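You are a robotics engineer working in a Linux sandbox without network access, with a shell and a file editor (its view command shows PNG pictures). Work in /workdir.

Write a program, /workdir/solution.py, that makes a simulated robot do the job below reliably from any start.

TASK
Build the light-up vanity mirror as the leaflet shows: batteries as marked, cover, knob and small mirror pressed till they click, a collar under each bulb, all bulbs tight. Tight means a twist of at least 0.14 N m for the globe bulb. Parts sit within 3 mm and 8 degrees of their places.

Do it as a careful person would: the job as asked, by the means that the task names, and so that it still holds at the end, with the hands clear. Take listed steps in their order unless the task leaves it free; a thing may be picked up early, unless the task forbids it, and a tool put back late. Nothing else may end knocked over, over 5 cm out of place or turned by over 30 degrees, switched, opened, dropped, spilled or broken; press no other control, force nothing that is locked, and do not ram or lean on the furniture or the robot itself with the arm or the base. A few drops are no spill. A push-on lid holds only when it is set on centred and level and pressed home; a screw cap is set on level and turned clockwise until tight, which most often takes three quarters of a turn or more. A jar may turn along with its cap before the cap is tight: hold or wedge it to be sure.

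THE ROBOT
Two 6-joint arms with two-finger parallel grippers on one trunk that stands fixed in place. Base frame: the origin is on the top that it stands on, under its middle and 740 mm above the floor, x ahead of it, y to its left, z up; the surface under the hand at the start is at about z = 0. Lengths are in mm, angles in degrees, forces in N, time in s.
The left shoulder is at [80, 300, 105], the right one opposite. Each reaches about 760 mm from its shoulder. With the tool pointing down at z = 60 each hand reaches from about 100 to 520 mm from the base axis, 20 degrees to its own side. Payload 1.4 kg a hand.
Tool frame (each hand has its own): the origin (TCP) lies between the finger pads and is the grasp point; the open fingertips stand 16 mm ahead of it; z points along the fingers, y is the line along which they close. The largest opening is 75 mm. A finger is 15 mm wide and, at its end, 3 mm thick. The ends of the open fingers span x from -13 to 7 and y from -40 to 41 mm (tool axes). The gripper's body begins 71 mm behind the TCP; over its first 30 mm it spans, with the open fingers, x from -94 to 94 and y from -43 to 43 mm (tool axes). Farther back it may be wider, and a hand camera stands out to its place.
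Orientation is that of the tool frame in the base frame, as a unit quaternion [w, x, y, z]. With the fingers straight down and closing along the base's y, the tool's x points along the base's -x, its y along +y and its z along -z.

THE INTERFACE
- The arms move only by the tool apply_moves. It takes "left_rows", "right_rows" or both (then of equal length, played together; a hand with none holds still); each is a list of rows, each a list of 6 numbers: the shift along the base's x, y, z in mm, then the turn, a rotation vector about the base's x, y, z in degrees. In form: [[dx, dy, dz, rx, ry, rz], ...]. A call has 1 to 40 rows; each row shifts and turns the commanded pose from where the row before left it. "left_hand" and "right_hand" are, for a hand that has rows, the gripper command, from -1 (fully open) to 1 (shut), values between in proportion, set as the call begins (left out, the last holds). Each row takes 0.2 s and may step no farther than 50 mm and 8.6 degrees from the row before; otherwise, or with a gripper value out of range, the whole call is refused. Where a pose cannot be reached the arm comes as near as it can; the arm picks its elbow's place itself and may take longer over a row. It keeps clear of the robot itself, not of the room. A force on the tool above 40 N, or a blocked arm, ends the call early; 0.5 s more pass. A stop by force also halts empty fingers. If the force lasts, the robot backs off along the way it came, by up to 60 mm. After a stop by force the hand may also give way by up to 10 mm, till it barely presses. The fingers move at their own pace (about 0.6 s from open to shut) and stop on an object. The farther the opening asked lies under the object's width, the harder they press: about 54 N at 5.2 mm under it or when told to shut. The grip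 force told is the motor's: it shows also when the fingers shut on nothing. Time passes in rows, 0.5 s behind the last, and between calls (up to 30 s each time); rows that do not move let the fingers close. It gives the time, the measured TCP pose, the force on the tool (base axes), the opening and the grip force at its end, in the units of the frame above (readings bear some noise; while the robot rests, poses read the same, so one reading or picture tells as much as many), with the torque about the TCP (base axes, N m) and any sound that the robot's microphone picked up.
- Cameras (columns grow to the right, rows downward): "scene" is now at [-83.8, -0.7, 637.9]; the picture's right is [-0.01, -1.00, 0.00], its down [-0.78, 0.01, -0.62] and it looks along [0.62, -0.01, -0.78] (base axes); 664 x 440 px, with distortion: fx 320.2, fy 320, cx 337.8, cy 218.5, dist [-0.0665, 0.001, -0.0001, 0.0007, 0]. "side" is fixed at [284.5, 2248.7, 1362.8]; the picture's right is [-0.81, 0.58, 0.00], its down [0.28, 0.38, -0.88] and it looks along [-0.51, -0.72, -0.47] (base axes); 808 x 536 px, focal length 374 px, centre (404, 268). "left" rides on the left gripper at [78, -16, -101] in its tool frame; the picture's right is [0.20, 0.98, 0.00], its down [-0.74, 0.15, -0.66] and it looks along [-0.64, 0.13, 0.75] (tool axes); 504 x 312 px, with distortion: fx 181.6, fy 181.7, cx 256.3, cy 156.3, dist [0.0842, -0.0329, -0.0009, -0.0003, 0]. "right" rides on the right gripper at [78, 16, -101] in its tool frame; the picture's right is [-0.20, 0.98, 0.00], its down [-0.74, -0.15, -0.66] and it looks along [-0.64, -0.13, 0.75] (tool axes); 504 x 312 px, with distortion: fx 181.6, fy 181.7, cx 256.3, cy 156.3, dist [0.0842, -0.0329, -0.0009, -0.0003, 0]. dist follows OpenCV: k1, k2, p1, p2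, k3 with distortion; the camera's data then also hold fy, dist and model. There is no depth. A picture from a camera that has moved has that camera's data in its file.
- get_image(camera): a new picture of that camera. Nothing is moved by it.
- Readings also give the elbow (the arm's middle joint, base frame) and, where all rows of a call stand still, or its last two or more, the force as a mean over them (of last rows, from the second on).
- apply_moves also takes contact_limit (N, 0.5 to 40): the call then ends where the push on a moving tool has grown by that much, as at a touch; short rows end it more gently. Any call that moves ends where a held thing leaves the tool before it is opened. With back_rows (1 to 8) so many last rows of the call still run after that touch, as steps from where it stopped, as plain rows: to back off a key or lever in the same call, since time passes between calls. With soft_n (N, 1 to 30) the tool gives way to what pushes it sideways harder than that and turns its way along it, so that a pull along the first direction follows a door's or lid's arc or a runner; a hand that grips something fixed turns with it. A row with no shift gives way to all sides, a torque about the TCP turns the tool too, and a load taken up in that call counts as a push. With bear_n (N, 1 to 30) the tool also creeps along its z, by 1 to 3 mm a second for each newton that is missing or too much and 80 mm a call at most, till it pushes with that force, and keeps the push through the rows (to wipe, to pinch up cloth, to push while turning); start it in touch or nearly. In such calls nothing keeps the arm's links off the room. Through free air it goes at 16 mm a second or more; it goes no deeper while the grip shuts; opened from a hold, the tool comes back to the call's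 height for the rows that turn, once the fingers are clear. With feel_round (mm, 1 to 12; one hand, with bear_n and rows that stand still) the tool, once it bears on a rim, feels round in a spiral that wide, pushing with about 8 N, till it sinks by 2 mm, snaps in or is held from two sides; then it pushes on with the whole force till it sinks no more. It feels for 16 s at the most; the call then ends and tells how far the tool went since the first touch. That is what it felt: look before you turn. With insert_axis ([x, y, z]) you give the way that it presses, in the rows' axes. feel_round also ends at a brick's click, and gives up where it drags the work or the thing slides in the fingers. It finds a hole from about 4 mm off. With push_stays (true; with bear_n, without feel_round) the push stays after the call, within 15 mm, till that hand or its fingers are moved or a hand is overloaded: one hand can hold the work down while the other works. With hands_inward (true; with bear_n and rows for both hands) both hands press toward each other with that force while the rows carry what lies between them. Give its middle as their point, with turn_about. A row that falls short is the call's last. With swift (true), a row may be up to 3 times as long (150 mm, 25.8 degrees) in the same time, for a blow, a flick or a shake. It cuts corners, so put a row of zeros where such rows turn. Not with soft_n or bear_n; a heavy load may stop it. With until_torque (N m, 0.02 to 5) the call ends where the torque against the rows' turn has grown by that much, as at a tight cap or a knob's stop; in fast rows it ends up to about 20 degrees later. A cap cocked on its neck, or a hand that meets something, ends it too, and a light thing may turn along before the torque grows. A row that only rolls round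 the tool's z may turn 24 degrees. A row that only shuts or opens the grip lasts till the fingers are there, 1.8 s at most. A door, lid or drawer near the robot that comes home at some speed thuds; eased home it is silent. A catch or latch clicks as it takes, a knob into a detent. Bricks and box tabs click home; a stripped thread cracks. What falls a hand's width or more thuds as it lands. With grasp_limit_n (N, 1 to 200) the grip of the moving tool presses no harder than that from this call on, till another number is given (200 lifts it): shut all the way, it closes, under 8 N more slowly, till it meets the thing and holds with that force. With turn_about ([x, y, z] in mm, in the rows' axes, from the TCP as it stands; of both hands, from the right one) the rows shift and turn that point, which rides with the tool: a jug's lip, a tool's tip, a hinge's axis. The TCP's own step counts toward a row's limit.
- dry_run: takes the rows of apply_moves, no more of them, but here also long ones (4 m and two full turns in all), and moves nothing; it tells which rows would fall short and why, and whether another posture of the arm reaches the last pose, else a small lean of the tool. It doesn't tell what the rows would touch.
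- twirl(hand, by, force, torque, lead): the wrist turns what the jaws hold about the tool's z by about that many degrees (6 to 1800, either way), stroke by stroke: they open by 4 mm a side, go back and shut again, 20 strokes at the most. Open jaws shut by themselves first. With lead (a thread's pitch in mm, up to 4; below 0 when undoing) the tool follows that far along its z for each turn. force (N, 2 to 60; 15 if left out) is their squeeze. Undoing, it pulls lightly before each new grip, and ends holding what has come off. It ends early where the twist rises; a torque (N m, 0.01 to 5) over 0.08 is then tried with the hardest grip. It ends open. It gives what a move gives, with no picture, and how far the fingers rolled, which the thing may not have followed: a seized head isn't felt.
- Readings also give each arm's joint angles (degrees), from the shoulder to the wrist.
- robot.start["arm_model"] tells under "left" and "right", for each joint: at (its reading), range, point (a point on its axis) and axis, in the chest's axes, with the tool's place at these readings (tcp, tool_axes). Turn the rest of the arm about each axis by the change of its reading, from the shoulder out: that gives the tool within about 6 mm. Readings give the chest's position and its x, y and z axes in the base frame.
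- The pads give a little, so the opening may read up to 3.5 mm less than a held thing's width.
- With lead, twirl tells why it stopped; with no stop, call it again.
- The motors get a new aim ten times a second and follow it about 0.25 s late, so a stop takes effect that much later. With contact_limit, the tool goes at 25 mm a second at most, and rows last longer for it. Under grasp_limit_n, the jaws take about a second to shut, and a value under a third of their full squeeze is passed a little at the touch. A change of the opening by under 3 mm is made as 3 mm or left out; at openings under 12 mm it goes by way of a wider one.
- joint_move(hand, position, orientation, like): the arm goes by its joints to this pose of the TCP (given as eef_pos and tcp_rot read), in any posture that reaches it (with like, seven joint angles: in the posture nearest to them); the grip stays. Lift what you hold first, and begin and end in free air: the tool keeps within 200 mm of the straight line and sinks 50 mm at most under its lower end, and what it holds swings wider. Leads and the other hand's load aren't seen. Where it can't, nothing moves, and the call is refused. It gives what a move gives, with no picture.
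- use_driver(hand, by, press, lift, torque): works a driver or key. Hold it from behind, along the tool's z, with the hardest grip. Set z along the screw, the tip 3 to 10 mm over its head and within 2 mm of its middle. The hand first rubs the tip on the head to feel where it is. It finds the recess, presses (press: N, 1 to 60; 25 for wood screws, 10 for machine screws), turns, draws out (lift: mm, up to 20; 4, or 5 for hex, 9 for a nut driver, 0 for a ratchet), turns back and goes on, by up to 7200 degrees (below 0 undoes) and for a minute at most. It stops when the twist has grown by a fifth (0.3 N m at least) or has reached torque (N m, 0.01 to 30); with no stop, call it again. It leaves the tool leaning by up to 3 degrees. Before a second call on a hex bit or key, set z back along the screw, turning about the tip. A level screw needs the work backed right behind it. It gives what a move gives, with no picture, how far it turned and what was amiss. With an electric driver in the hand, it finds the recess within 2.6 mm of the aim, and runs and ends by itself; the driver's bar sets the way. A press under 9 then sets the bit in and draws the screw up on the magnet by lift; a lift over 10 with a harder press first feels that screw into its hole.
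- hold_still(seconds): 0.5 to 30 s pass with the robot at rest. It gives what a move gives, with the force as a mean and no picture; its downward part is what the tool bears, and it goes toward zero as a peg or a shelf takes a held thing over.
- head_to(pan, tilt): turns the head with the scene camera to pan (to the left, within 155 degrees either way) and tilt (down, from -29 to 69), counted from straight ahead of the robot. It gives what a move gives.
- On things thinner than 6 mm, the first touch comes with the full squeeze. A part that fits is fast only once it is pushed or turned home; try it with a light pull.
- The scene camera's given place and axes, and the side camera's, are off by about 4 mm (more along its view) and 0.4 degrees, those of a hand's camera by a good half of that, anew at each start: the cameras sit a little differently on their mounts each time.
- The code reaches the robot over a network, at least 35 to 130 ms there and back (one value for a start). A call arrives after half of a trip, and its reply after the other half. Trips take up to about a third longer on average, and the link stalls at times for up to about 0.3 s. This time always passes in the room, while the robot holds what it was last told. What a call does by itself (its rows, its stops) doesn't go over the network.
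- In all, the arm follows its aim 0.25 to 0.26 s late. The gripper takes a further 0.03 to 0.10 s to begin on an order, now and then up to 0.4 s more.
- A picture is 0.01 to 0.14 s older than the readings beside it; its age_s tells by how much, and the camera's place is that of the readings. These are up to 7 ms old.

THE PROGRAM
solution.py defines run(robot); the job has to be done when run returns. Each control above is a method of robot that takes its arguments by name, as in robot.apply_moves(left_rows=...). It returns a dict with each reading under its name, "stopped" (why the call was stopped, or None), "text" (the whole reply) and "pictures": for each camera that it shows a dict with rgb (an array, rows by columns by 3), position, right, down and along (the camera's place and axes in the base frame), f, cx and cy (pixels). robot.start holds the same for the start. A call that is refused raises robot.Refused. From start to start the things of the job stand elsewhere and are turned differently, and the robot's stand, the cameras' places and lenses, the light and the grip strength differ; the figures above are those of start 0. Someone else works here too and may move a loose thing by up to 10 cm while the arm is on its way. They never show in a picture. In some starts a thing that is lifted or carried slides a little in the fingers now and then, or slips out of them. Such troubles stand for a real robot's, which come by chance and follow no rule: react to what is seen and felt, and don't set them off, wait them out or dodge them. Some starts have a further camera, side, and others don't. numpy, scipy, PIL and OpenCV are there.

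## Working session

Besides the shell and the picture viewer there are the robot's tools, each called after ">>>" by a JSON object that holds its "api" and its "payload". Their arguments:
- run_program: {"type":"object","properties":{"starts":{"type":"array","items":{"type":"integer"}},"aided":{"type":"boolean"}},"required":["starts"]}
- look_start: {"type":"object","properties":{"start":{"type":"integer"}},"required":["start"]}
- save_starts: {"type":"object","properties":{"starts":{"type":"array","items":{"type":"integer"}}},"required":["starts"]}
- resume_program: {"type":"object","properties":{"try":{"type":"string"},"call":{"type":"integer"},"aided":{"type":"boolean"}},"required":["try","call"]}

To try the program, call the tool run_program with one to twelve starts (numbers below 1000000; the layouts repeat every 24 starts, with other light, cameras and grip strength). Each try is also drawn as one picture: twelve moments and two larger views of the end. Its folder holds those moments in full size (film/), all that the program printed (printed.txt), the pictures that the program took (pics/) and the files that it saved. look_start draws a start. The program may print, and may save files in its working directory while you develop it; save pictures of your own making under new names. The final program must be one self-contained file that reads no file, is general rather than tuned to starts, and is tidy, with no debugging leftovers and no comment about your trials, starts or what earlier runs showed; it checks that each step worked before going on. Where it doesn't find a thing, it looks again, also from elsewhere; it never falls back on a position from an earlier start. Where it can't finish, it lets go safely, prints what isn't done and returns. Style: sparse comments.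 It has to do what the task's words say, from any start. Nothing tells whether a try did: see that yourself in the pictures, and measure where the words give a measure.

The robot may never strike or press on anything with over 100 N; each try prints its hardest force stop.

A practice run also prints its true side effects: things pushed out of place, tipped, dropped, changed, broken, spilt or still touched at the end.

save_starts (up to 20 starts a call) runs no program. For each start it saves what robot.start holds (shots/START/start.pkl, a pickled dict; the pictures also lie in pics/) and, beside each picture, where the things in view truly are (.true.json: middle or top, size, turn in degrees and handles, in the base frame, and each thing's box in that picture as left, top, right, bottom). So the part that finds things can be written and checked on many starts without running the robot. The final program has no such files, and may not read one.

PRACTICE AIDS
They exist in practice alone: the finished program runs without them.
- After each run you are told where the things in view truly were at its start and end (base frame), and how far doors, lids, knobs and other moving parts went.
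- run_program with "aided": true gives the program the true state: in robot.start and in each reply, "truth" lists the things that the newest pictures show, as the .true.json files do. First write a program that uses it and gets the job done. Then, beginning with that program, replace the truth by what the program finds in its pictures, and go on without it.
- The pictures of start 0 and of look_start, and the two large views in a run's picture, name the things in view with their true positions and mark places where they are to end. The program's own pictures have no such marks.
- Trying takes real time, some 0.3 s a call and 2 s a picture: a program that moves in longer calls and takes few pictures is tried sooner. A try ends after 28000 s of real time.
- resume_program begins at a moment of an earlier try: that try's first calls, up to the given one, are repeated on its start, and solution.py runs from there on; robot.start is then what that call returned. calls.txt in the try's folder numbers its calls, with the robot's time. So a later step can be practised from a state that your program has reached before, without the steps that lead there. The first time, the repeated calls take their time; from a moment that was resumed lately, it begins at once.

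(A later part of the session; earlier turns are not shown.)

View /workdir/v/s0.png

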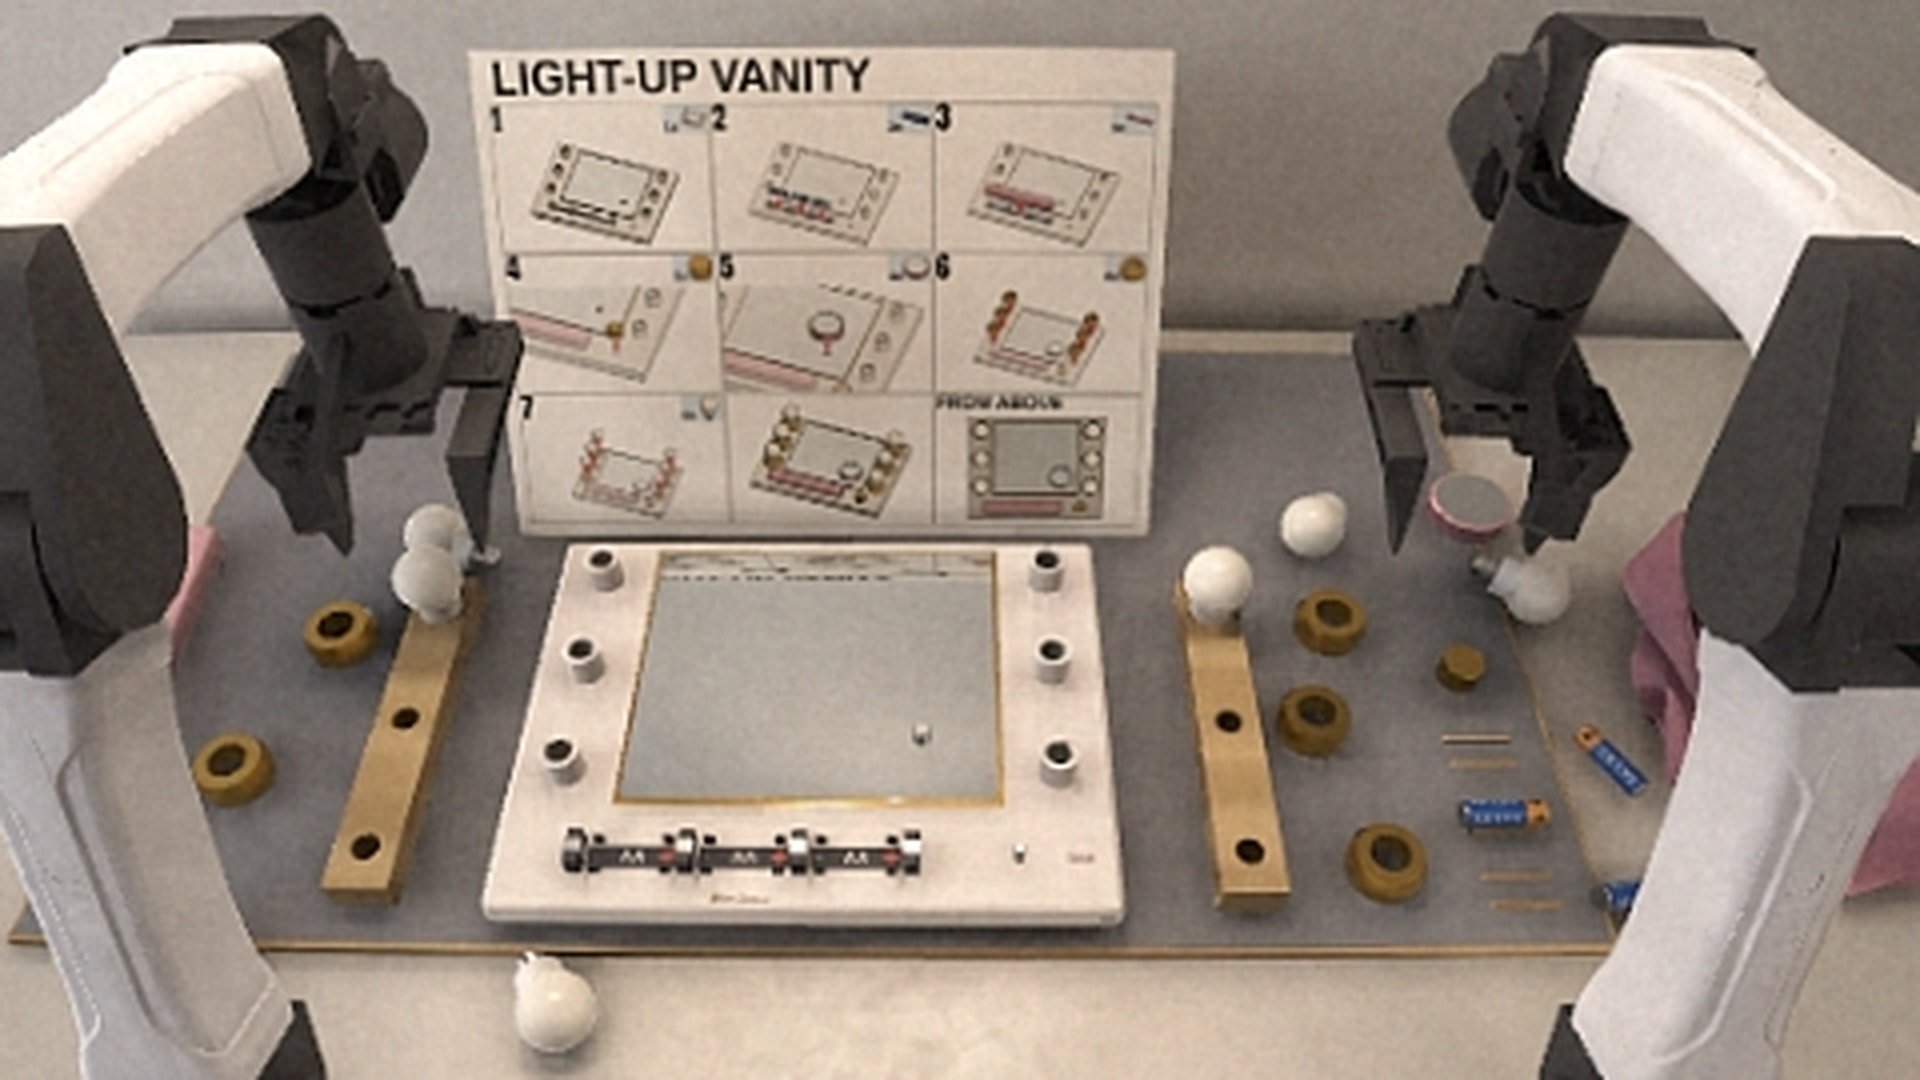

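View /workdir/v/m0.png

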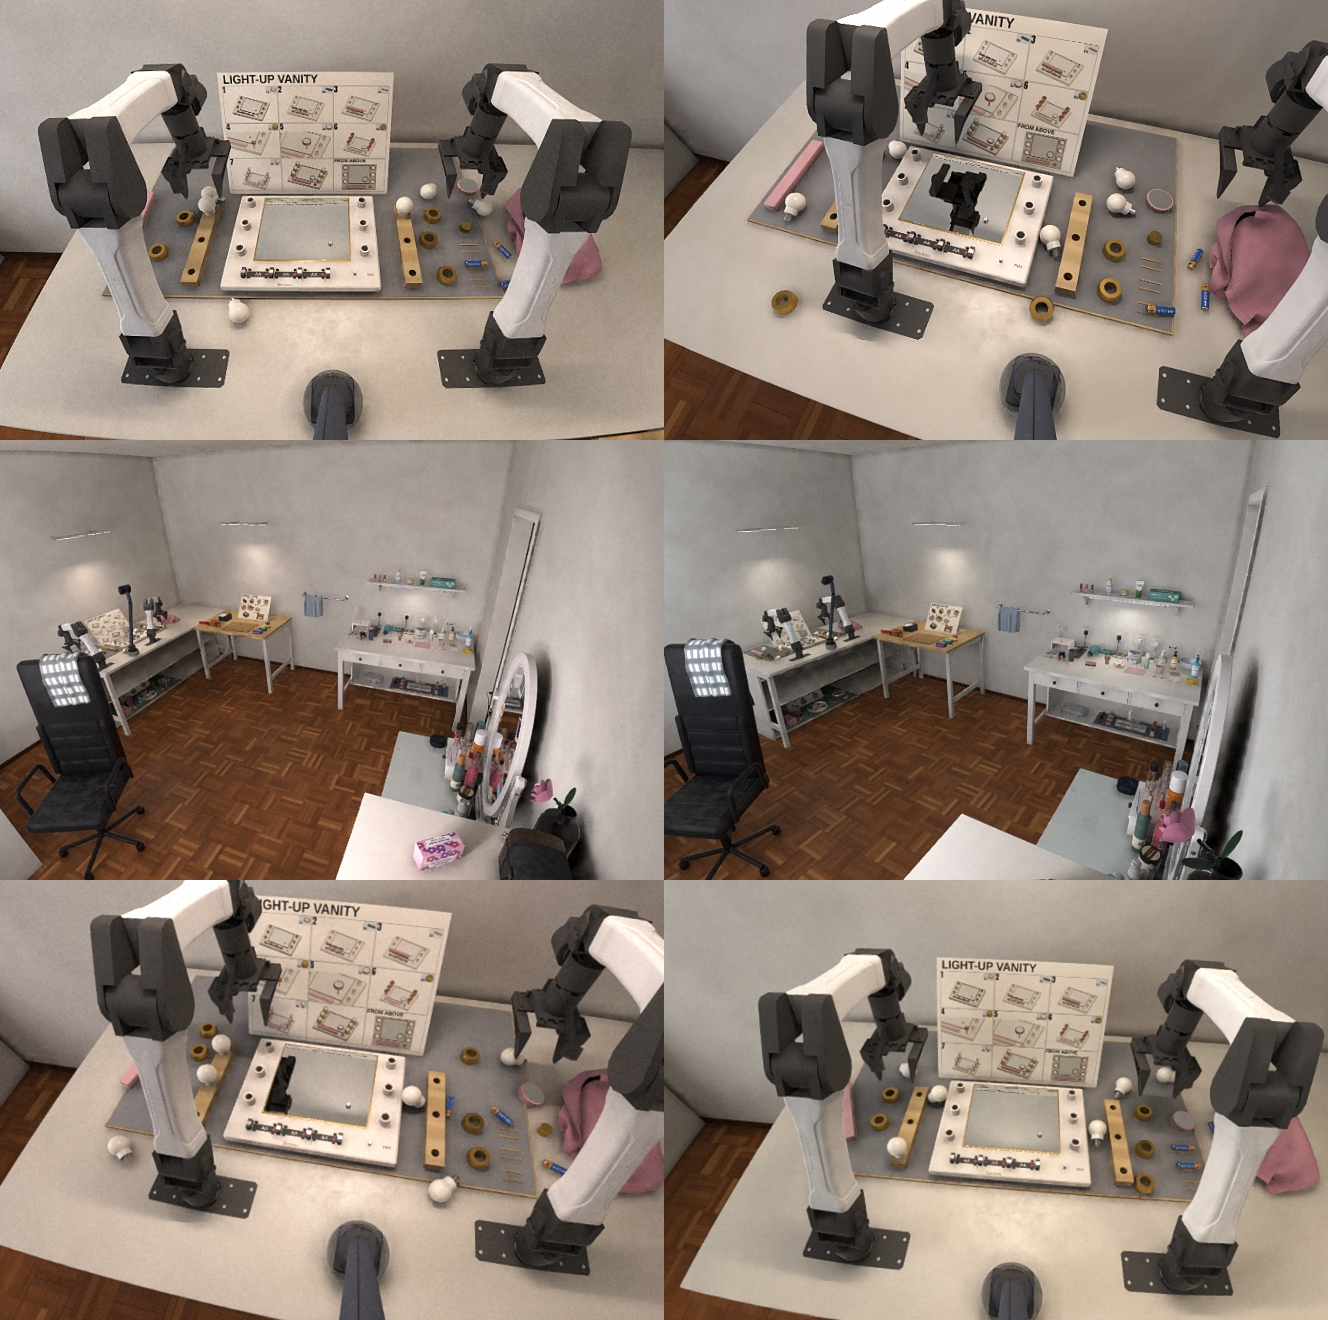

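View /workdir/v/m1.png

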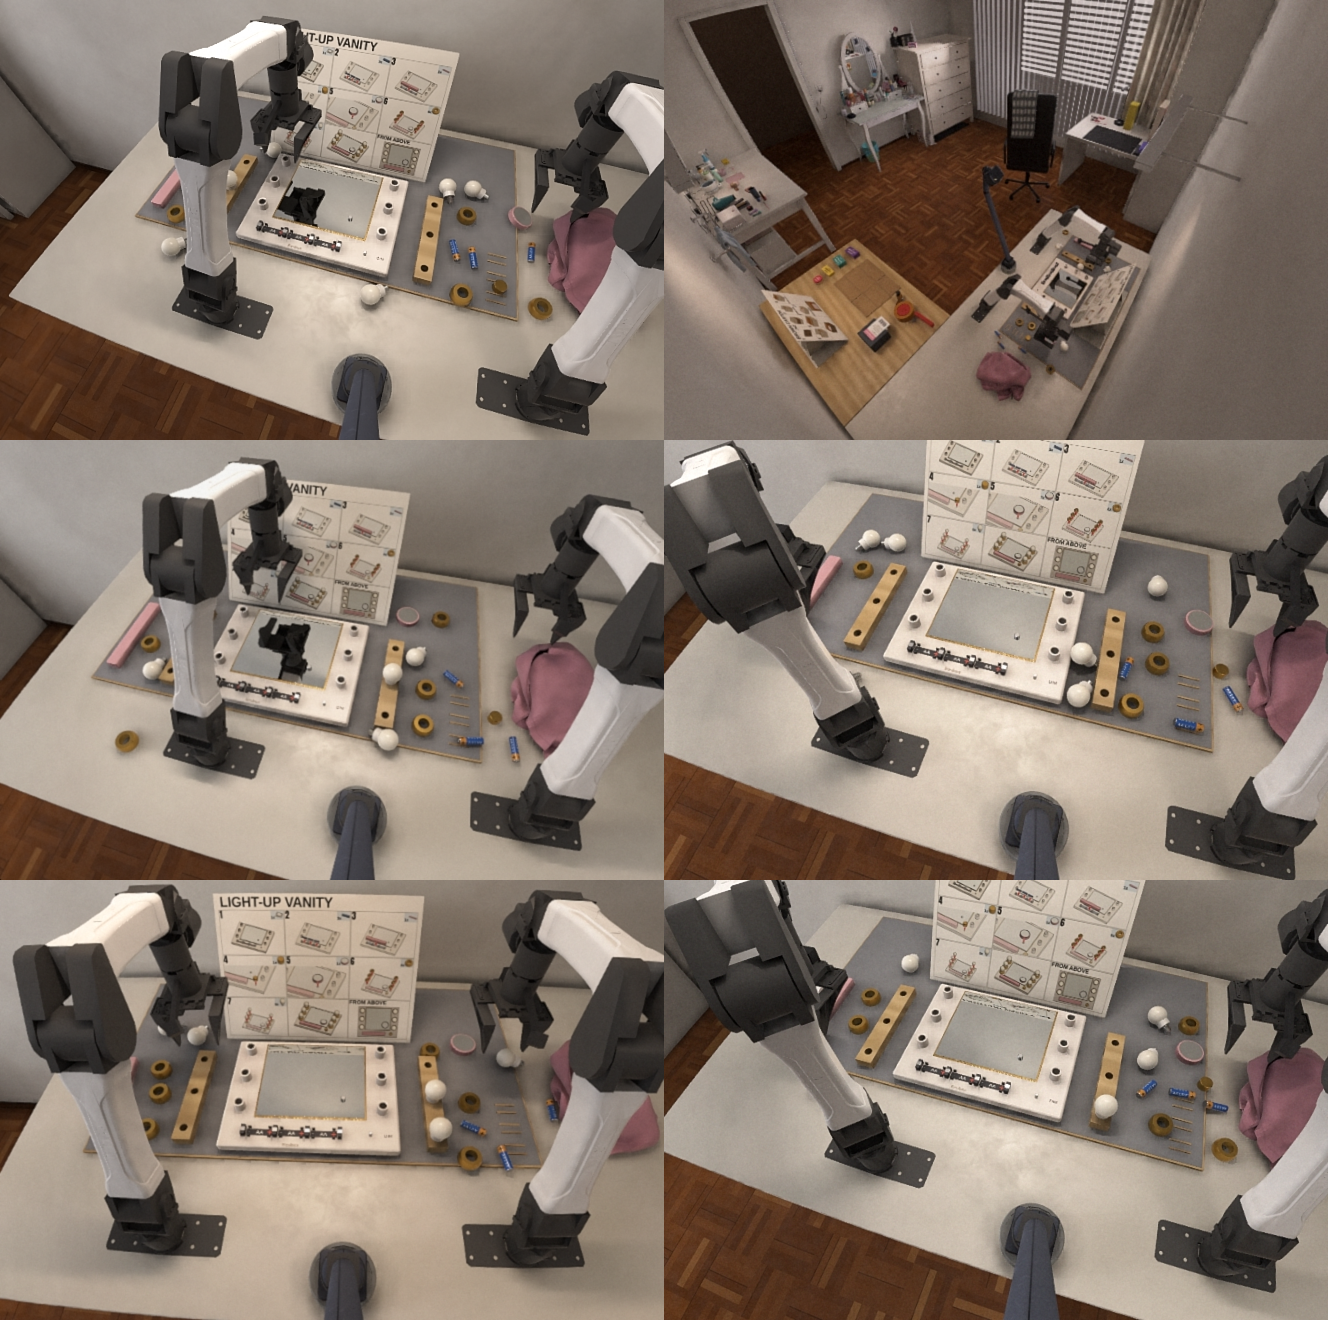

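View /workdir/v/m2.png

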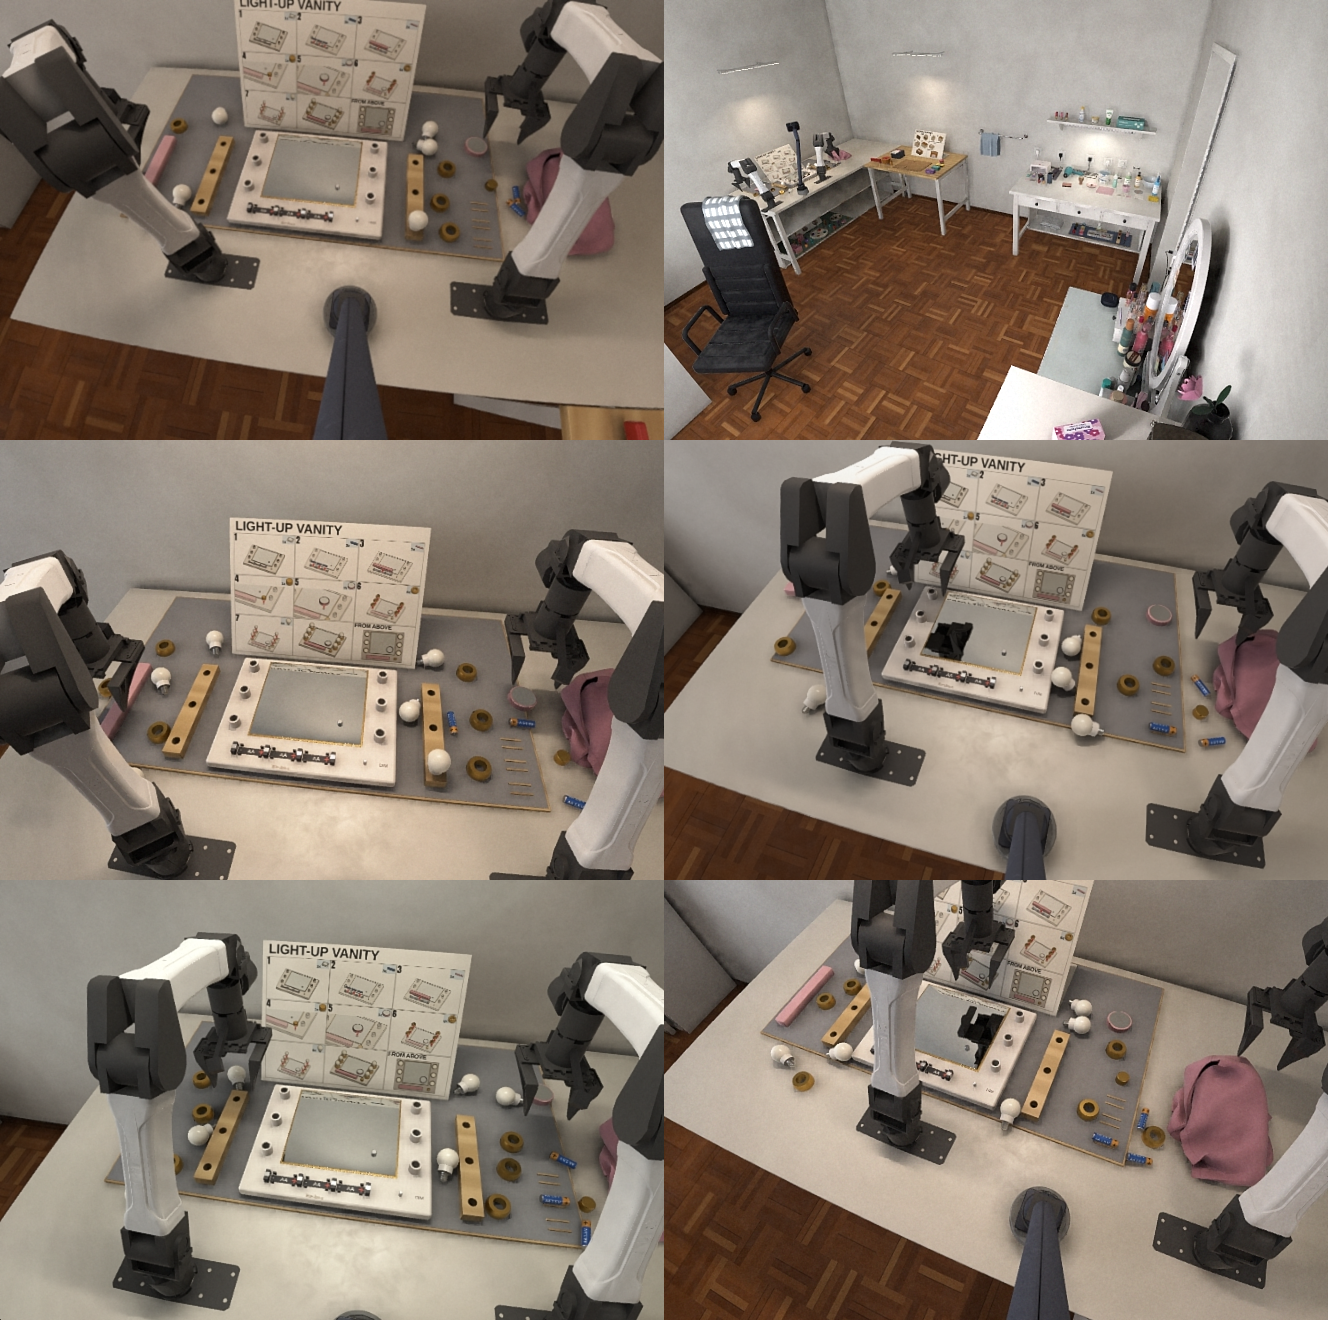

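View /workdir/v/m3.png

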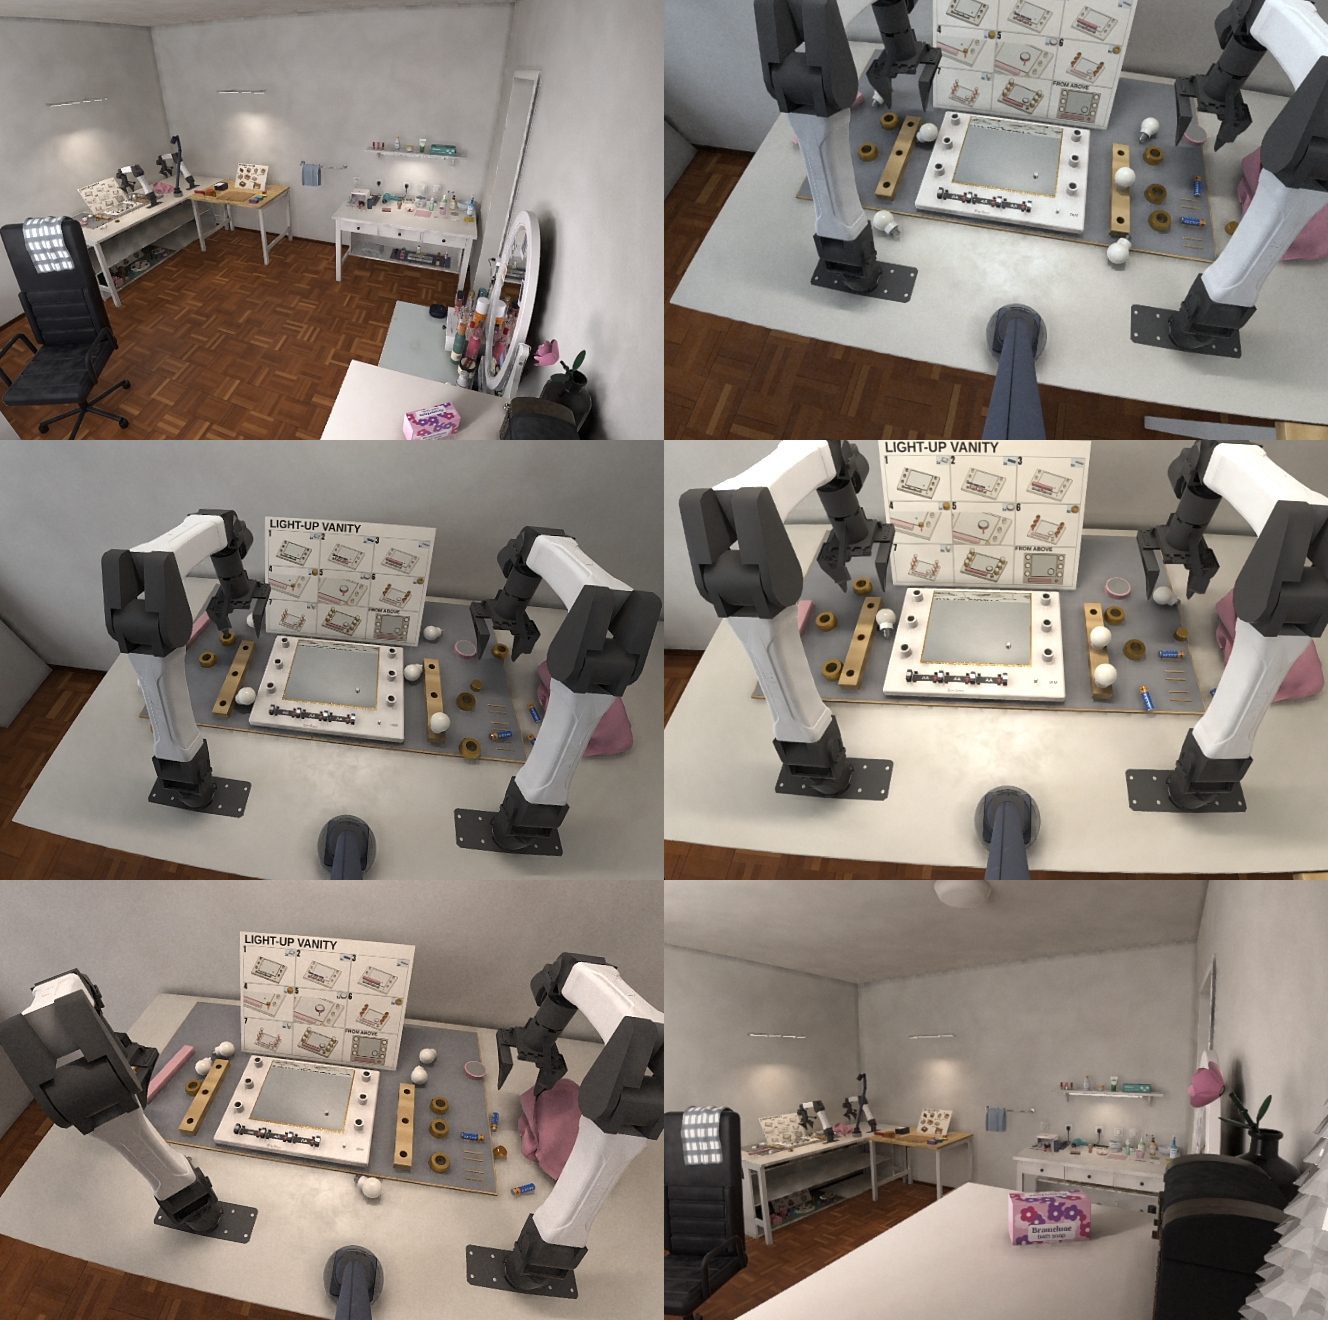

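```bash
cd /workdir; python3 -c "
import pickle,json,glob,numpy as np
np.set_printoptions(precision=2,suppress=True,linewidth=200)
for s in range(24):
    d=pickle.load(open(f'shots/{s}/start.pkl','rb'))
    p=d['pictures']['scene']
    print(s,list(d['pictures']),p['position'],p['along'],p['f'],p['rgb'].shape,d.get('head pan, tilt'),d['chest position'],d['left_eef_pos'],d['right_eef_pos'], d['pictures']['left']['f'],d['pictures']['left']['rgb'].shape)
"
```

```text
0 ['scene', 'right', 'left', 'side'] [-83.8  -0.7 637.9] [ 0.62 -0.01 -0.78] 320.2 (440, 664, 3) [-0.5, 51.6] [-0.1, 0.1, 105.0] [396.5, 294.9, 123.6] [396.2, -295.3, 128.3] 181.6 (312, 504, 3)
1 ['scene', 'right', 'left', 'side'] [-91.7  18.7 631.3] [ 0.53  0.14 -0.84] 361.0 (440, 664, 3) [15.3, 56.8] [-0.1, 0.0, 104.9] [399.7, 294.6, 116.4] [396.8, -295.0, 122.0] 181.6 (312, 504, 3)
2 ['scene', 'right', 'left'] [-2813.2  1988.6  1402.5] [ 0.29 -0.84 -0.46] 325.1 (440, 664, 3) None [0.0, -0.0, 105.2] [399.4, 294.2, 116.8] [188.9, -629.4, 117.6] 181.6 (312, 504, 3)
3 ['scene', 'right', 'left'] [-3060.9  2149.1  1224.6] [ 0.44 -0.82 -0.37] 376.8 (440, 664, 3) None [-0.0, 0.1, 105.0] [396.2, 294.2, 129.6] [398.3, -295.5, 124.8] 181.6 (312, 504, 3)
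4 ['scene', 'right', 'left', 'side'] [-91.2  11.9 630.1] [ 0.52  0.09 -0.85] 340.4 (440, 664, 3) [9.8, 57.8] [-0.0, -0.1, 105.1] [397.1, 294.8, 118.3] [395.9, -295.5, 123.6] 181.6 (312, 504, 3)
5 ['scene', 'right', 'left'] [-83.3   6.9 639.1] [ 0.63  0.06 -0.78] 320.8 (440, 664, 3) [5.2, 50.9] [-0.0, -0.0, 105.1] [398.8, 294.9, 114.2] [399.9, -295.0, 119.7] 181.6 (312, 504, 3)
6 ['scene', 'right', 'left', 'side'] [-90.6  20.2 632.9] [ 0.54  0.16 -0.82] 331.0 (440, 664, 3) [16.2, 55.5] [-0.1, 0.0, 105.0] [398.6, 294.7, 115.8] [399.4, -295.4, 120.7] 181.6 (312, 504, 3)
7 ['scene', 'right', 'left', 'side'] [ 609.4 -888.6 1482.8] [-0.43  0.57 -0.7 ] 279.8 (440, 664, 3) None [0.0, -0.1, 105.1] [399.4, 294.8, 117.4] [399.3, -294.0, 120.4] 181.6 (312, 504, 3)
8 ['scene', 'right', 'left', 'side'] [-88.8  16.2 633.8] [ 0.56  0.13 -0.82] 327.1 (440, 664, 3) [12.8, 54.8] [0.1, 0.1, 105.1] [398.8, 295.3, 110.0] [399.0, -294.7, 120.7] 181.6 (312, 504, 3)
9 ['scene', 'right', 'left', 'side'] [-92.8  19.  630.3] [ 0.51  0.15 -0.85] 384.2 (440, 664, 3) [15.8, 57.7] [-0.1, -0.1, 105.1] [219.3, 511.6, 113.6] [399.4, -295.1, 120.0] 181.6 (312, 504, 3)
10 ['scene', 'right', 'left', 'side'] [-88.    2.6 632.7] [ 0.56  0.02 -0.83] 370.2 (440, 664, 3) [2.1, 55.7] [0.2, -0.0, 105.0] [397.6, 294.6, 116.8] [396.9, -295.3, 122.6] 181.6 (312, 504, 3)
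11 ['scene', 'right', 'left', 'side'] [-96.1  20.1 627.2] [ 0.47  0.15 -0.87] 364.7 (440, 664, 3) [17.4, 60.3] [0.1, 0.2, 105.0] [218.4, 509.3, 115.8] [398.3, -295.0, 121.1] 181.6 (312, 504, 3)
12 ['scene', 'right', 'left', 'side'] [-97.    7.8 623.9] [ 0.45  0.06 -0.89] 306.5 (440, 664, 3) [7.1, 63.1] [-0.0, -0.0, 104.8] [232.9, 497.2, 127.1] [397.9, -295.1, 121.1] 181.6 (312, 504, 3)
13 ['scene', 'right', 'left'] [-2885.9  1888.   1465.4] [ 0.33 -0.79 -0.52] 342.2 (440, 664, 3) None [-0.0, 0.2, 104.9] [397.5, 294.9, 116.2] [190.0, -630.7, 117.7] 181.6 (312, 504, 3)
14 ['scene', 'right', 'left', 'side'] [-79.8   9.4 644.7] [ 0.68  0.08 -0.73] 379.6 (440, 664, 3) [6.6, 46.7] [-0.0, -0.1, 105.0] [262.8, 474.4, 115.9] [396.3, -295.8, 122.8] 181.6 (312, 504, 3)
15 ['scene', 'right', 'left', 'side'] [-90.1  17.3 632.7] [ 0.55  0.14 -0.83] 352.5 (440, 664, 3) [13.9, 55.7] [0.2, -0.0, 105.1] [396.5, 294.5, 110.9] [399.7, -295.0, 119.9] 181.6 (312, 504, 3)
16 ['scene', 'right', 'left', 'side'] [-81.8  12.  642.1] [ 0.65  0.1  -0.75] 383.0 (440, 664, 3) [8.7, 48.6] [-0.0, -0.1, 105.0] [398.0, 295.0, 105.8] [400.0, -295.0, 119.8] 181.6 (312, 504, 3)
17 ['scene', 'right', 'left', 'side'] [-100.2   23.7  624.6] [ 0.43  0.17 -0.89] 339.2 (440, 664, 3) [21.7, 62.4] [-0.1, -0.1, 104.9] [398.7, 294.2, 109.1] [399.9, -294.4, 130.4] 181.6 (312, 504, 3)
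18 ['scene', 'right', 'left'] [-2898.8  2693.6  1321.7] [ 0.29 -0.86 -0.42] 329.3 (440, 664, 3) None [-0.1, -0.1, 105.0] [397.1, 294.9, 114.9] [398.7, -294.6, 120.3] 181.6 (312, 504, 3)
19 ['scene', 'right', 'left', 'side'] [-96.3  11.3 625. ] [ 0.46  0.08 -0.88] 345.3 (440, 664, 3) [10.1, 62.2] [0.1, 0.2, 105.0] [398.4, 294.8, 115.2] [398.6, -295.4, 120.5] 181.6 (312, 504, 3)
20 ['scene', 'right', 'left', 'side'] [-83.8   8.9 638.7] [ 0.62  0.07 -0.78] 311.8 (440, 664, 3) [6.7, 51.1] [-0.0, -0.1, 105.0] [396.7, 294.6, 114.9] [399.1, -294.6, 120.2] 181.6 (312, 504, 3)
21 ['scene', 'right', 'left', 'side'] [-89.8   2.9 630.6] [ 0.54  0.02 -0.84] 367.7 (440, 664, 3) [2.4, 57.4] [0.0, 0.0, 105.0] [397.8, 294.5, 116.5] [396.8, -295.2, 122.0] 181.6 (312, 504, 3)
22 ['scene', 'right', 'left', 'side'] [-86.   12.7 636.5] [ 0.6  0.1 -0.8] 327.5 (440, 664, 3) [9.7, 52.8] [0.0, -0.2, 105.1] [225.8, 508.1, 115.3] [398.8, -294.3, 121.1] 181.6 (312, 504, 3)
23 ['scene', 'right', 'left'] [-3096.8  2678.4   851.6] [ 0.43 -0.9  -0.11] 349.8 (440, 664, 3) None [0.0, 0.1, 105.0] [398.4, 299.0, 115.7] [399.4, -294.2, 120.4] 181.6 (312, 504, 3)
```

```bash
cd /workdir; python3 -c "
import pickle,json,glob,numpy as np
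for s in range(24):
    T={}
    for f in glob.glob(f'shots/{s}/pics/*.true.json'):
        d=json.load(open(f))
        for t in d['things']:
            T[(t['name'],tuple(t['centre']) if 'centre' in t else None)]=t
    print(s, ' | '.join(f\"{t['name'].split()[-1][:4]} {t['centre'][0]:.0f},{t['centre'][1]:.0f},{t['centre'][2]:.0f}\"+(f\" y{t['yaw']:.0f}\" if 'coll' not in t['name'] else '')+(f\" t{t['tilt']}\" if t['tilt'] else '') for t in T.values()))
"; ls shots/0
```

```text
0 coll 201,398,17 | coll 307,410,17 | coll 408,375,17 | coll 250,-248,17 | coll 345,-224,17 | coll 420,-248,17 | bulb 172,198,16 y-32 t74 | bulb 478,317,25 y-104 t74 | bulb 420,310,44 y-90 | bulb 450,-377,21 y-100 t93 | bulb 502,-255,25 y-39 t74 | bulb 420,-170,44 y-90 | batt 232,-385,12 y-77 t12 | batt 281,-323,15 y-90 | batt 322,-402,7 y29 | cove 393,493,18 y3
1 coll 16,468,9 | coll 438,544,17 | coll 362,542,17 | coll 200,-98,17 | coll 285,-98,17 | coll 134,13,14 t13 | bulb 198,560,25 y177 t74 | bulb 413,420,24 y-27 t74 | bulb 389,-101,25 y-96 t74 | bulb 267,22,24 y145 t74 | bulb 469,-96,25 y28 t74 | batt 237,-276,7 y-2 t100 | batt 312,-258,7 y157 | batt 187,-191,16 y100 t4 | cove 285,613,18 y0 | knob 334,-173,16 y-90
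pics
start.pklTraceback (most recent call last):
  File "<string>", line 9, in <module>
    print(s, ' | '.join(f"{t['name'].split()[-1][:4]} {t['centre'][0]:.0f},{t['centre'][1]:.0f},{t['centre'][2]:.0f}"+(f" y{t['yaw']:.0f}" if 'coll' not in t['name'] else '')+(f" t{t['tilt']}" if t['tilt'] else '') for t in T.values()))
             ~~~~~~~~~~^^^^^^^^^^^^^^^^^^^^^^^^^^^^^^^^^^^^^^^^^^^^^^^^^^^^^^^^^^^^^^^^^^^^^^^^^^^^^^^^^^^^^^^^^^^^^^^^^^^^^^^^^^^^^^^^^^^^^^^^^^^^^^^^^^^^^^^^^^^^^^^^^^^^^^^^^^^^^^^^^^^^^^^^^^^^^^^^^^^^^^^^^^^^^^^^^^^^^^^^^^^^^^^^^^^^
  File "<string>", line 9, in <genexpr>
    print(s, ' | '.join(f"{t['name'].split()[-1][:4]} {t['centre'][0]:.0f},{t['centre'][1]:.0f},{t['centre'][2]:.0f}"+(f" y{t['yaw']:.0f}" if 'coll' not in t['name'] else '')+(f" t{t['tilt']}" if t['tilt'] else '') for t in T.values()))
                                                                                                                            ~^^^^^^^
KeyError: 'yaw'
```

```bash
cd /workdir; python3 -c "
import pickle,json,glob,numpy as np
seen={}
for s in range(24):
    T={}
    for f in glob.glob(f'shots/{s}/pics/*.true.json'):
        d=json.load(open(f))
        for t in d['things']:
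            T[(t['name'],tuple(t['centre']) if 'centre' in t else None)]=t
            seen.setdefault(t['name'],t)
    ok=('bulb collar','globe bulb','battery','battery cover')
    print(s, '|'.join(f\"{t['name'].split()[-1][:3]} {t['centre'][0]:.0f},{t['centre'][1]:.0f},{t['centre'][2]:.0f}\"+(f\" y{t['yaw']:.0f}\" if 'coll' not in t['name'] else '')+(f\" t{t['tilt']}\" if t['tilt'] else '') for t in T.values() if 'yaw' in t and (t['name'] in ok or 'knob' in t['name'] or 'mirror' in t['name'])))
for k,v in seen.items(): print(k,v if ('mirror' in k or 'knob' in k or 'vanit' in k or 'rack' in k) else '')
"
```

```text
0 col 201,398,17|col 307,410,17|col 408,375,17|col 250,-248,17|col 345,-224,17|col 420,-248,17|bul 172,198,16 y-32 t74|bul 478,317,25 y-104 t74|bul 420,310,44 y-90|bul 450,-377,21 y-100 t93|bul 502,-255,25 y-39 t74|bul 420,-170,44 y-90|bat 232,-385,12 y-77 t12|bat 281,-323,15 y-90|bat 322,-402,7 y29|cov 393,493,18 y3
1 col 16,468,9|col 438,544,17|col 362,542,17|col 200,-98,17|col 285,-98,17|col 134,13,14 t13|bul 198,560,25 y177 t74|bul 413,420,24 y-27 t74|bul 389,-101,25 y-96 t74|bul 267,22,24 y145 t74|bul 469,-96,25 y28 t74|bat 237,-276,7 y-2 t100|bat 312,-258,7 y157|bat 187,-191,16 y100 t4|cov 285,613,18 y0|kno 334,-173,16 y-90
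2 col 453,72,17|col 250,-548,17|col 315,-547,17|col 527,-573,17|bul 385,97,25 y37 t74|bul 481,156,25 y47 t74|bul 303,-423,25 y12 t74|bul 452,-544,25 y-14 t74|bul 436,-426,32 y-59 t47|bat 337,-715,7 y178|bat 281,-623,15 y-90|bat 327,-623,15 y-90|cov 335,163,18 y0|kno 270,-683,12 y156 t19|mir 462,-685,12 y22 t11
3 col 345,519,15 t17|col 325,442,17|col 321,-216,17|col 420,-248,17|bul 178,447,17 y77 t74|bul 335,310,44 y-90|bul 494,379,25 y-177 t74|bul 477,-177,25 y63 t74|bat 360,-322,15 y-100|bat 328,-407,7 y38|cov 488,457,18 y-3|mir 501,-280,15 y117|fra 345,70,29 y-90
4 col 236,442,17|col 438,431,17|col 367,425,17|col 209,-206,17|col 285,-198,17|col 465,-199,17|bul 103,483,17 y138 t74|bul 285,360,44 y-90|bul 370,360,44 y-90|bul 140,-142,20 y-143 t92|bul 313,-76,32 y10 t47|bul 470,-300,25 y-88 t74|bat 315,-150,15 y171|bat 217,-361,7 y70|bat 313,-260,15 y48|cov 345,535,18 y-13
5 col 335,338,17|col 420,338,17|col 230,-264,17|col 315,-282,17|col 420,-298,17|bul 250,260,44 y-90|bul 508,319,25 y57 t74|bul 417,216,32 y-150 t47|bul 342,-175,25 y177 t74|bul 488,-252,25 y149 t74|bul 546,-388,25 y-91 t74|bat 385,-471,7 y-174|bat 281,-373,15 y-90|bat 327,-373,15 y-90|cov 368,436,18 y-154|mir 403,-393,15 y10
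6 col 230,504,17|col 382,480,17|col 501,523,17|col 220,-152,17|col 238,-314,9|col 420,-148,17|bul 157,457,17 y-36 t74|bul 335,410,44 y-90|bul 482,372,24 y-9 t74|bul 496,-167,25 y-100 t74|bul 176,15,17 y6 t74|bul 474,-98,25 y-162 t74|bat 312,-170,15 y12|bat 319,-130,15 y-161|bat 369,-300,7 y-5|cov 335,563,18 y0
7 col 497,434,17|col 399,358,17|col 270,-268,17|col 335,-248,17|col 529,-379,15 t17|bul 180,347,17 y60 t74|bul 375,266,32 y148 t47|bul 518,343,25 y-119 t74|bul 525,-239,25 y130 t74|bul 335,-170,44 y-90|bul 420,-170,44 y-90|bat 365,-380,7 y176 t10|cov 335,463,18 y0|kno 355,-314,16 y154|mir 453,-247,15 y78|fra 345,70,29 y-90
8 col 34,482,9|col 431,487,17|col 265,558,17|col 200,-98,17|col 285,-98,17|col 495,-121,17|bul 204,501,25 y-6 t74|bul 285,460,44 y-90|bul 431,601,25 y-163 t74|bul 155,-21,25 y118 t74|bul 285,-20,44 y-90|bul 367,-72,25 y-30 t74|bat 187,-194,16 y102 t16|bat 191,-285,7 y-174|bat 325,-157,15 y-127|cov 285,613,18 y0
9 col 181,483,13 t12|col 331,619,15 t17|col 420,488,17|col 245,-121,17|col 347,-161,17|col 420,-148,17|bul 151,389,17 y-32 t74|bul 510,455,25 y92 t74|bul 498,516,25 y142 t74|bul 244,-31,25 y-24 t74|bul 547,-148,25 y-2 t74|bul 314,-26,32 y-168 t47|bat 235,-223,15 y-90|bat 320,-105,15 y-14|bat 313,-306,7 y-150 t153|cov 335,563,18 y0
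10 col 250,388,17|col 335,388,17|col 398,405,17|col 212,-229,17|col 335,-248,17|col 468,-182,17|bul 161,357,17 y-129 t74|bul 499,342,25 y-15 t74|bul 519,413,25 y-70 t74|bul 250,-170,44 y-90|bul 335,-170,44 y-90|bul 446,-357,25 y-98 t74|bat 327,-422,7 y-5 t34|bat 276,-247,15 y-118|bat 214,-296,15 y9|cov 325,473,18 y5
11 col 267,619,15 t17|col 317,474,17|col 399,486,17|col 265,-182,17|col 253,-307,9|col 530,-224,17|bul 164,478,17 y55 t74|bul 382,614,21 y156 t93|bul 529,439,25 y5 t74|bul 250,-70,44 y-90|bul 518,-159,25 y-131 t74|bul 408,-144,25 y-21 t74|bat 335,-148,15 y146|bat 339,-285,12 y100 t12|bat 347,-218,15 y-86|cov 335,563,18 y0
12 col 141,467,15 t17|col 251,575,14 t13|col 428,510,17|col 200,-198,17|col 272,-179,17|col 370,-198,17|bul 205,415,25 y175 t74|bul 473,403,25 y18 t74|bul 363,665,16 y-116 t74|bul 200,-120,44 y-90|bul 428,-142,25 y-9 t74|bul 472,-153,25 y160 t74|bat 321,-368,7 y180|bat 287,-360,7 y43 t31|cov 285,513,18 y0|kno 337,-304,16 y-20
13 col 335,88,17|col 410,222,14 t15|col 214,-520,17|bul 486,86,25 y107 t74|bul 402,-426,32 y34 t47|bul 335,-470,44 y-90|bat 215,-677,13 y97 t16|bat 210,-608,15 y-78|bat 372,-668,15 y-5|cov 411,146,18 y3|kno 282,-557,16 y152|mir 443,-672,15 y-175 t17|fra 345,-230,29 y-90
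14 col 270,408,17|col 367,574,14 t14|col 494,495,17|col 265,-201,17|col 372,-219,17|col 497,-204,17|bul 175,424,16 y105 t74|bul 514,375,25 y-160 t74|bul 388,451,25 y-148 t74|bul 250,-120,44 y-90|bul 379,-80,25 y-28 t74|bul 519,-122,25 y100 t74|bat 217,-372,7 y-108|bat 358,-161,15 y-176|bat 374,-300,15 y87|cov 335,513,18 y0
15 col 237,588,17|col 320,499,17|col 453,448,17|col 382,-228,17|col 316,-154,17|col 490,-86,17|bul 133,453,17 y157 t74|bul 518,431,25 y107 t74|bul 483,564,25 y-69 t74|bul 201,-82,25 y-91 t74|bul 285,-26,32 y-65 t48|bul 387,-32,25 y28 t74|bat 235,-223,15 y-90|bat 356,-307,7 y35|bat 232,-320,7 y109|cov 407,587,18 y-85
16 col 250,388,17|col 380,374,17|col 476,414,17|col 255,-218,17|col 335,-248,17|col 400,-262,17|bul 193,426,21 y-175 t93|bul 327,348,24 y13 t74|bul 481,329,25 y-155 t74|bul 321,-128,25 y168 t74|bul 514,-274,25 y-89 t74|bul 535,-178,25 y127 t74|bat 222,-365,15 y-15|bat 281,-323,15 y-90|bat 371,-357,15 y64|cov 338,507,18 y28
17 col 78,566,9|col 286,652,17|col 351,616,17|col 235,-24,17|col 230,-162,9|col 403,-44,17|bul 111,640,17 y-107 t74|bul 163,521,24 y178 t74|bul 420,631,25 y67 t74|bul 162,119,25 y-178 t74|bul 486,66,25 y62 t74|bul 431,57,25 y4 t74|bat 185,-73,15 y-90|bat 173,-143,11 y-80 t10|bat 261,-135,7 y-3 t22|cov 285,713,18 y0
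18 col 329,67,14 t15|col 505,163,17|bul 468,253,25 y-82 t74|bul 369,280,44 y-101|bul 388,195,25 y-107 t74|bat 323,210,15 y88|bat 327,144,15 y-6|cov 389,928,18 y-177|mir 434,78,15 y-46 t17|fra 295,520,29 y-90
19 col 212,387,17|col 335,388,17|col 432,369,17|col 271,-254,17|col 335,-248,17|col 437,-247,17|bul 167,282,17 y-121 t74|bul 392,266,32 y-141 t47|bul 499,416,25 y158 t74|bul 194,-175,21 y-161 t93|bul 335,-170,44 y-90|bul 502,-233,25 y153 t74|bat 281,-323,15 y-90|bat 371,-341,15 y-6|cov 417,519,17 y148 t6|kno 285,-411,8 y52
20 col 182,439,13 t12|col 378,403,17|col 457,376,17|col 217,-242,17|col 335,-248,17|col 508,-364,17|bul 283,515,21 y150 t93|bul 270,266,32 y-115 t47|bul 536,322,25 y11 t74|bul 250,-170,44 y-90|bul 546,-186,25 y-56 t74|bul 404,-128,25 y9 t74|bat 247,-396,7 y27 t90|bat 256,-315,15 y105|bat 328,-413,7 y10|cov 447,483,18 y167
21 col 263,353,17|col 487,350,17|col 383,404,17|col 249,-427,9|col 335,-248,17|col 422,-218,17|bul 172,354,16 y81 t74|bul 408,516,21 y81 t93|bul 375,267,25 y-168 t74|bul 250,-170,44 y-90|bul 335,-170,44 y-90|bul 472,-342,25 y-103 t74|bat 225,-255,15 y9|bat 229,-403,7 y-156 t90|bat 327,-323,15 y-90|cov 335,463,18 y0
22 col 203,511,17|col 352,452,17|col 383,624,14 t14|col 250,-148,17|col 335,-148,17|col 401,-150,17|bul 482,426,25 y106 t74|bul 423,450,25 y5 t74|bul 175,-3,16 y142 t74|bul 488,-98,25 y-1 t74|bul 561,-125,25 y-38 t74|bat 382,-282,7 y168|bat 220,-322,7 y114|bat 327,-223,15 y-90|cov 385,542,18 y169|kno 299,-282,12 y-92 t20
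23 col 461,849,17|col 493,253,17|bul 472,788,25 y50 t74|bul 492,193,25 y89 t74|bul 425,170,25 y-166 t74|bul 408,252,25 y73 t74|cov 250,926,18 y-89|mir 424,88,15 y-70|fra 295,520,29 y-90
bulb collar 
globe bulb 
battery 
battery cover 
dimmer knob {'name': 'dimmer knob', 'centre': [334.0, -173.0, 16.0], 'size': [26.0, 26.0, 16.0], 'yaw': -90.0, 'tilt': 0, 'foot_top_z': [8.0, 24.0]}
magnifying mirror {'name': 'magnifying mirror', 'centre': [462.0, -685.0, 12.0], 'size': [56.0, 56.0, 14.0], 'yaw': 22.0, 'tilt': 11, 'foot_top_z': [-2.0, 26.0]}
pink pyjama shorts 
mirror frame {'name': 'mirror frame', 'centre': [345.0, 70.0, 29.0], 'size': [340.0, 262.0, 42.0], 'yaw': -90.0, 'tilt': 0, 'foot_top_z': [8.0, 50.0], 'box': [117, 195, 161, 211]}
craft board 
leaflet 
wash case 
```

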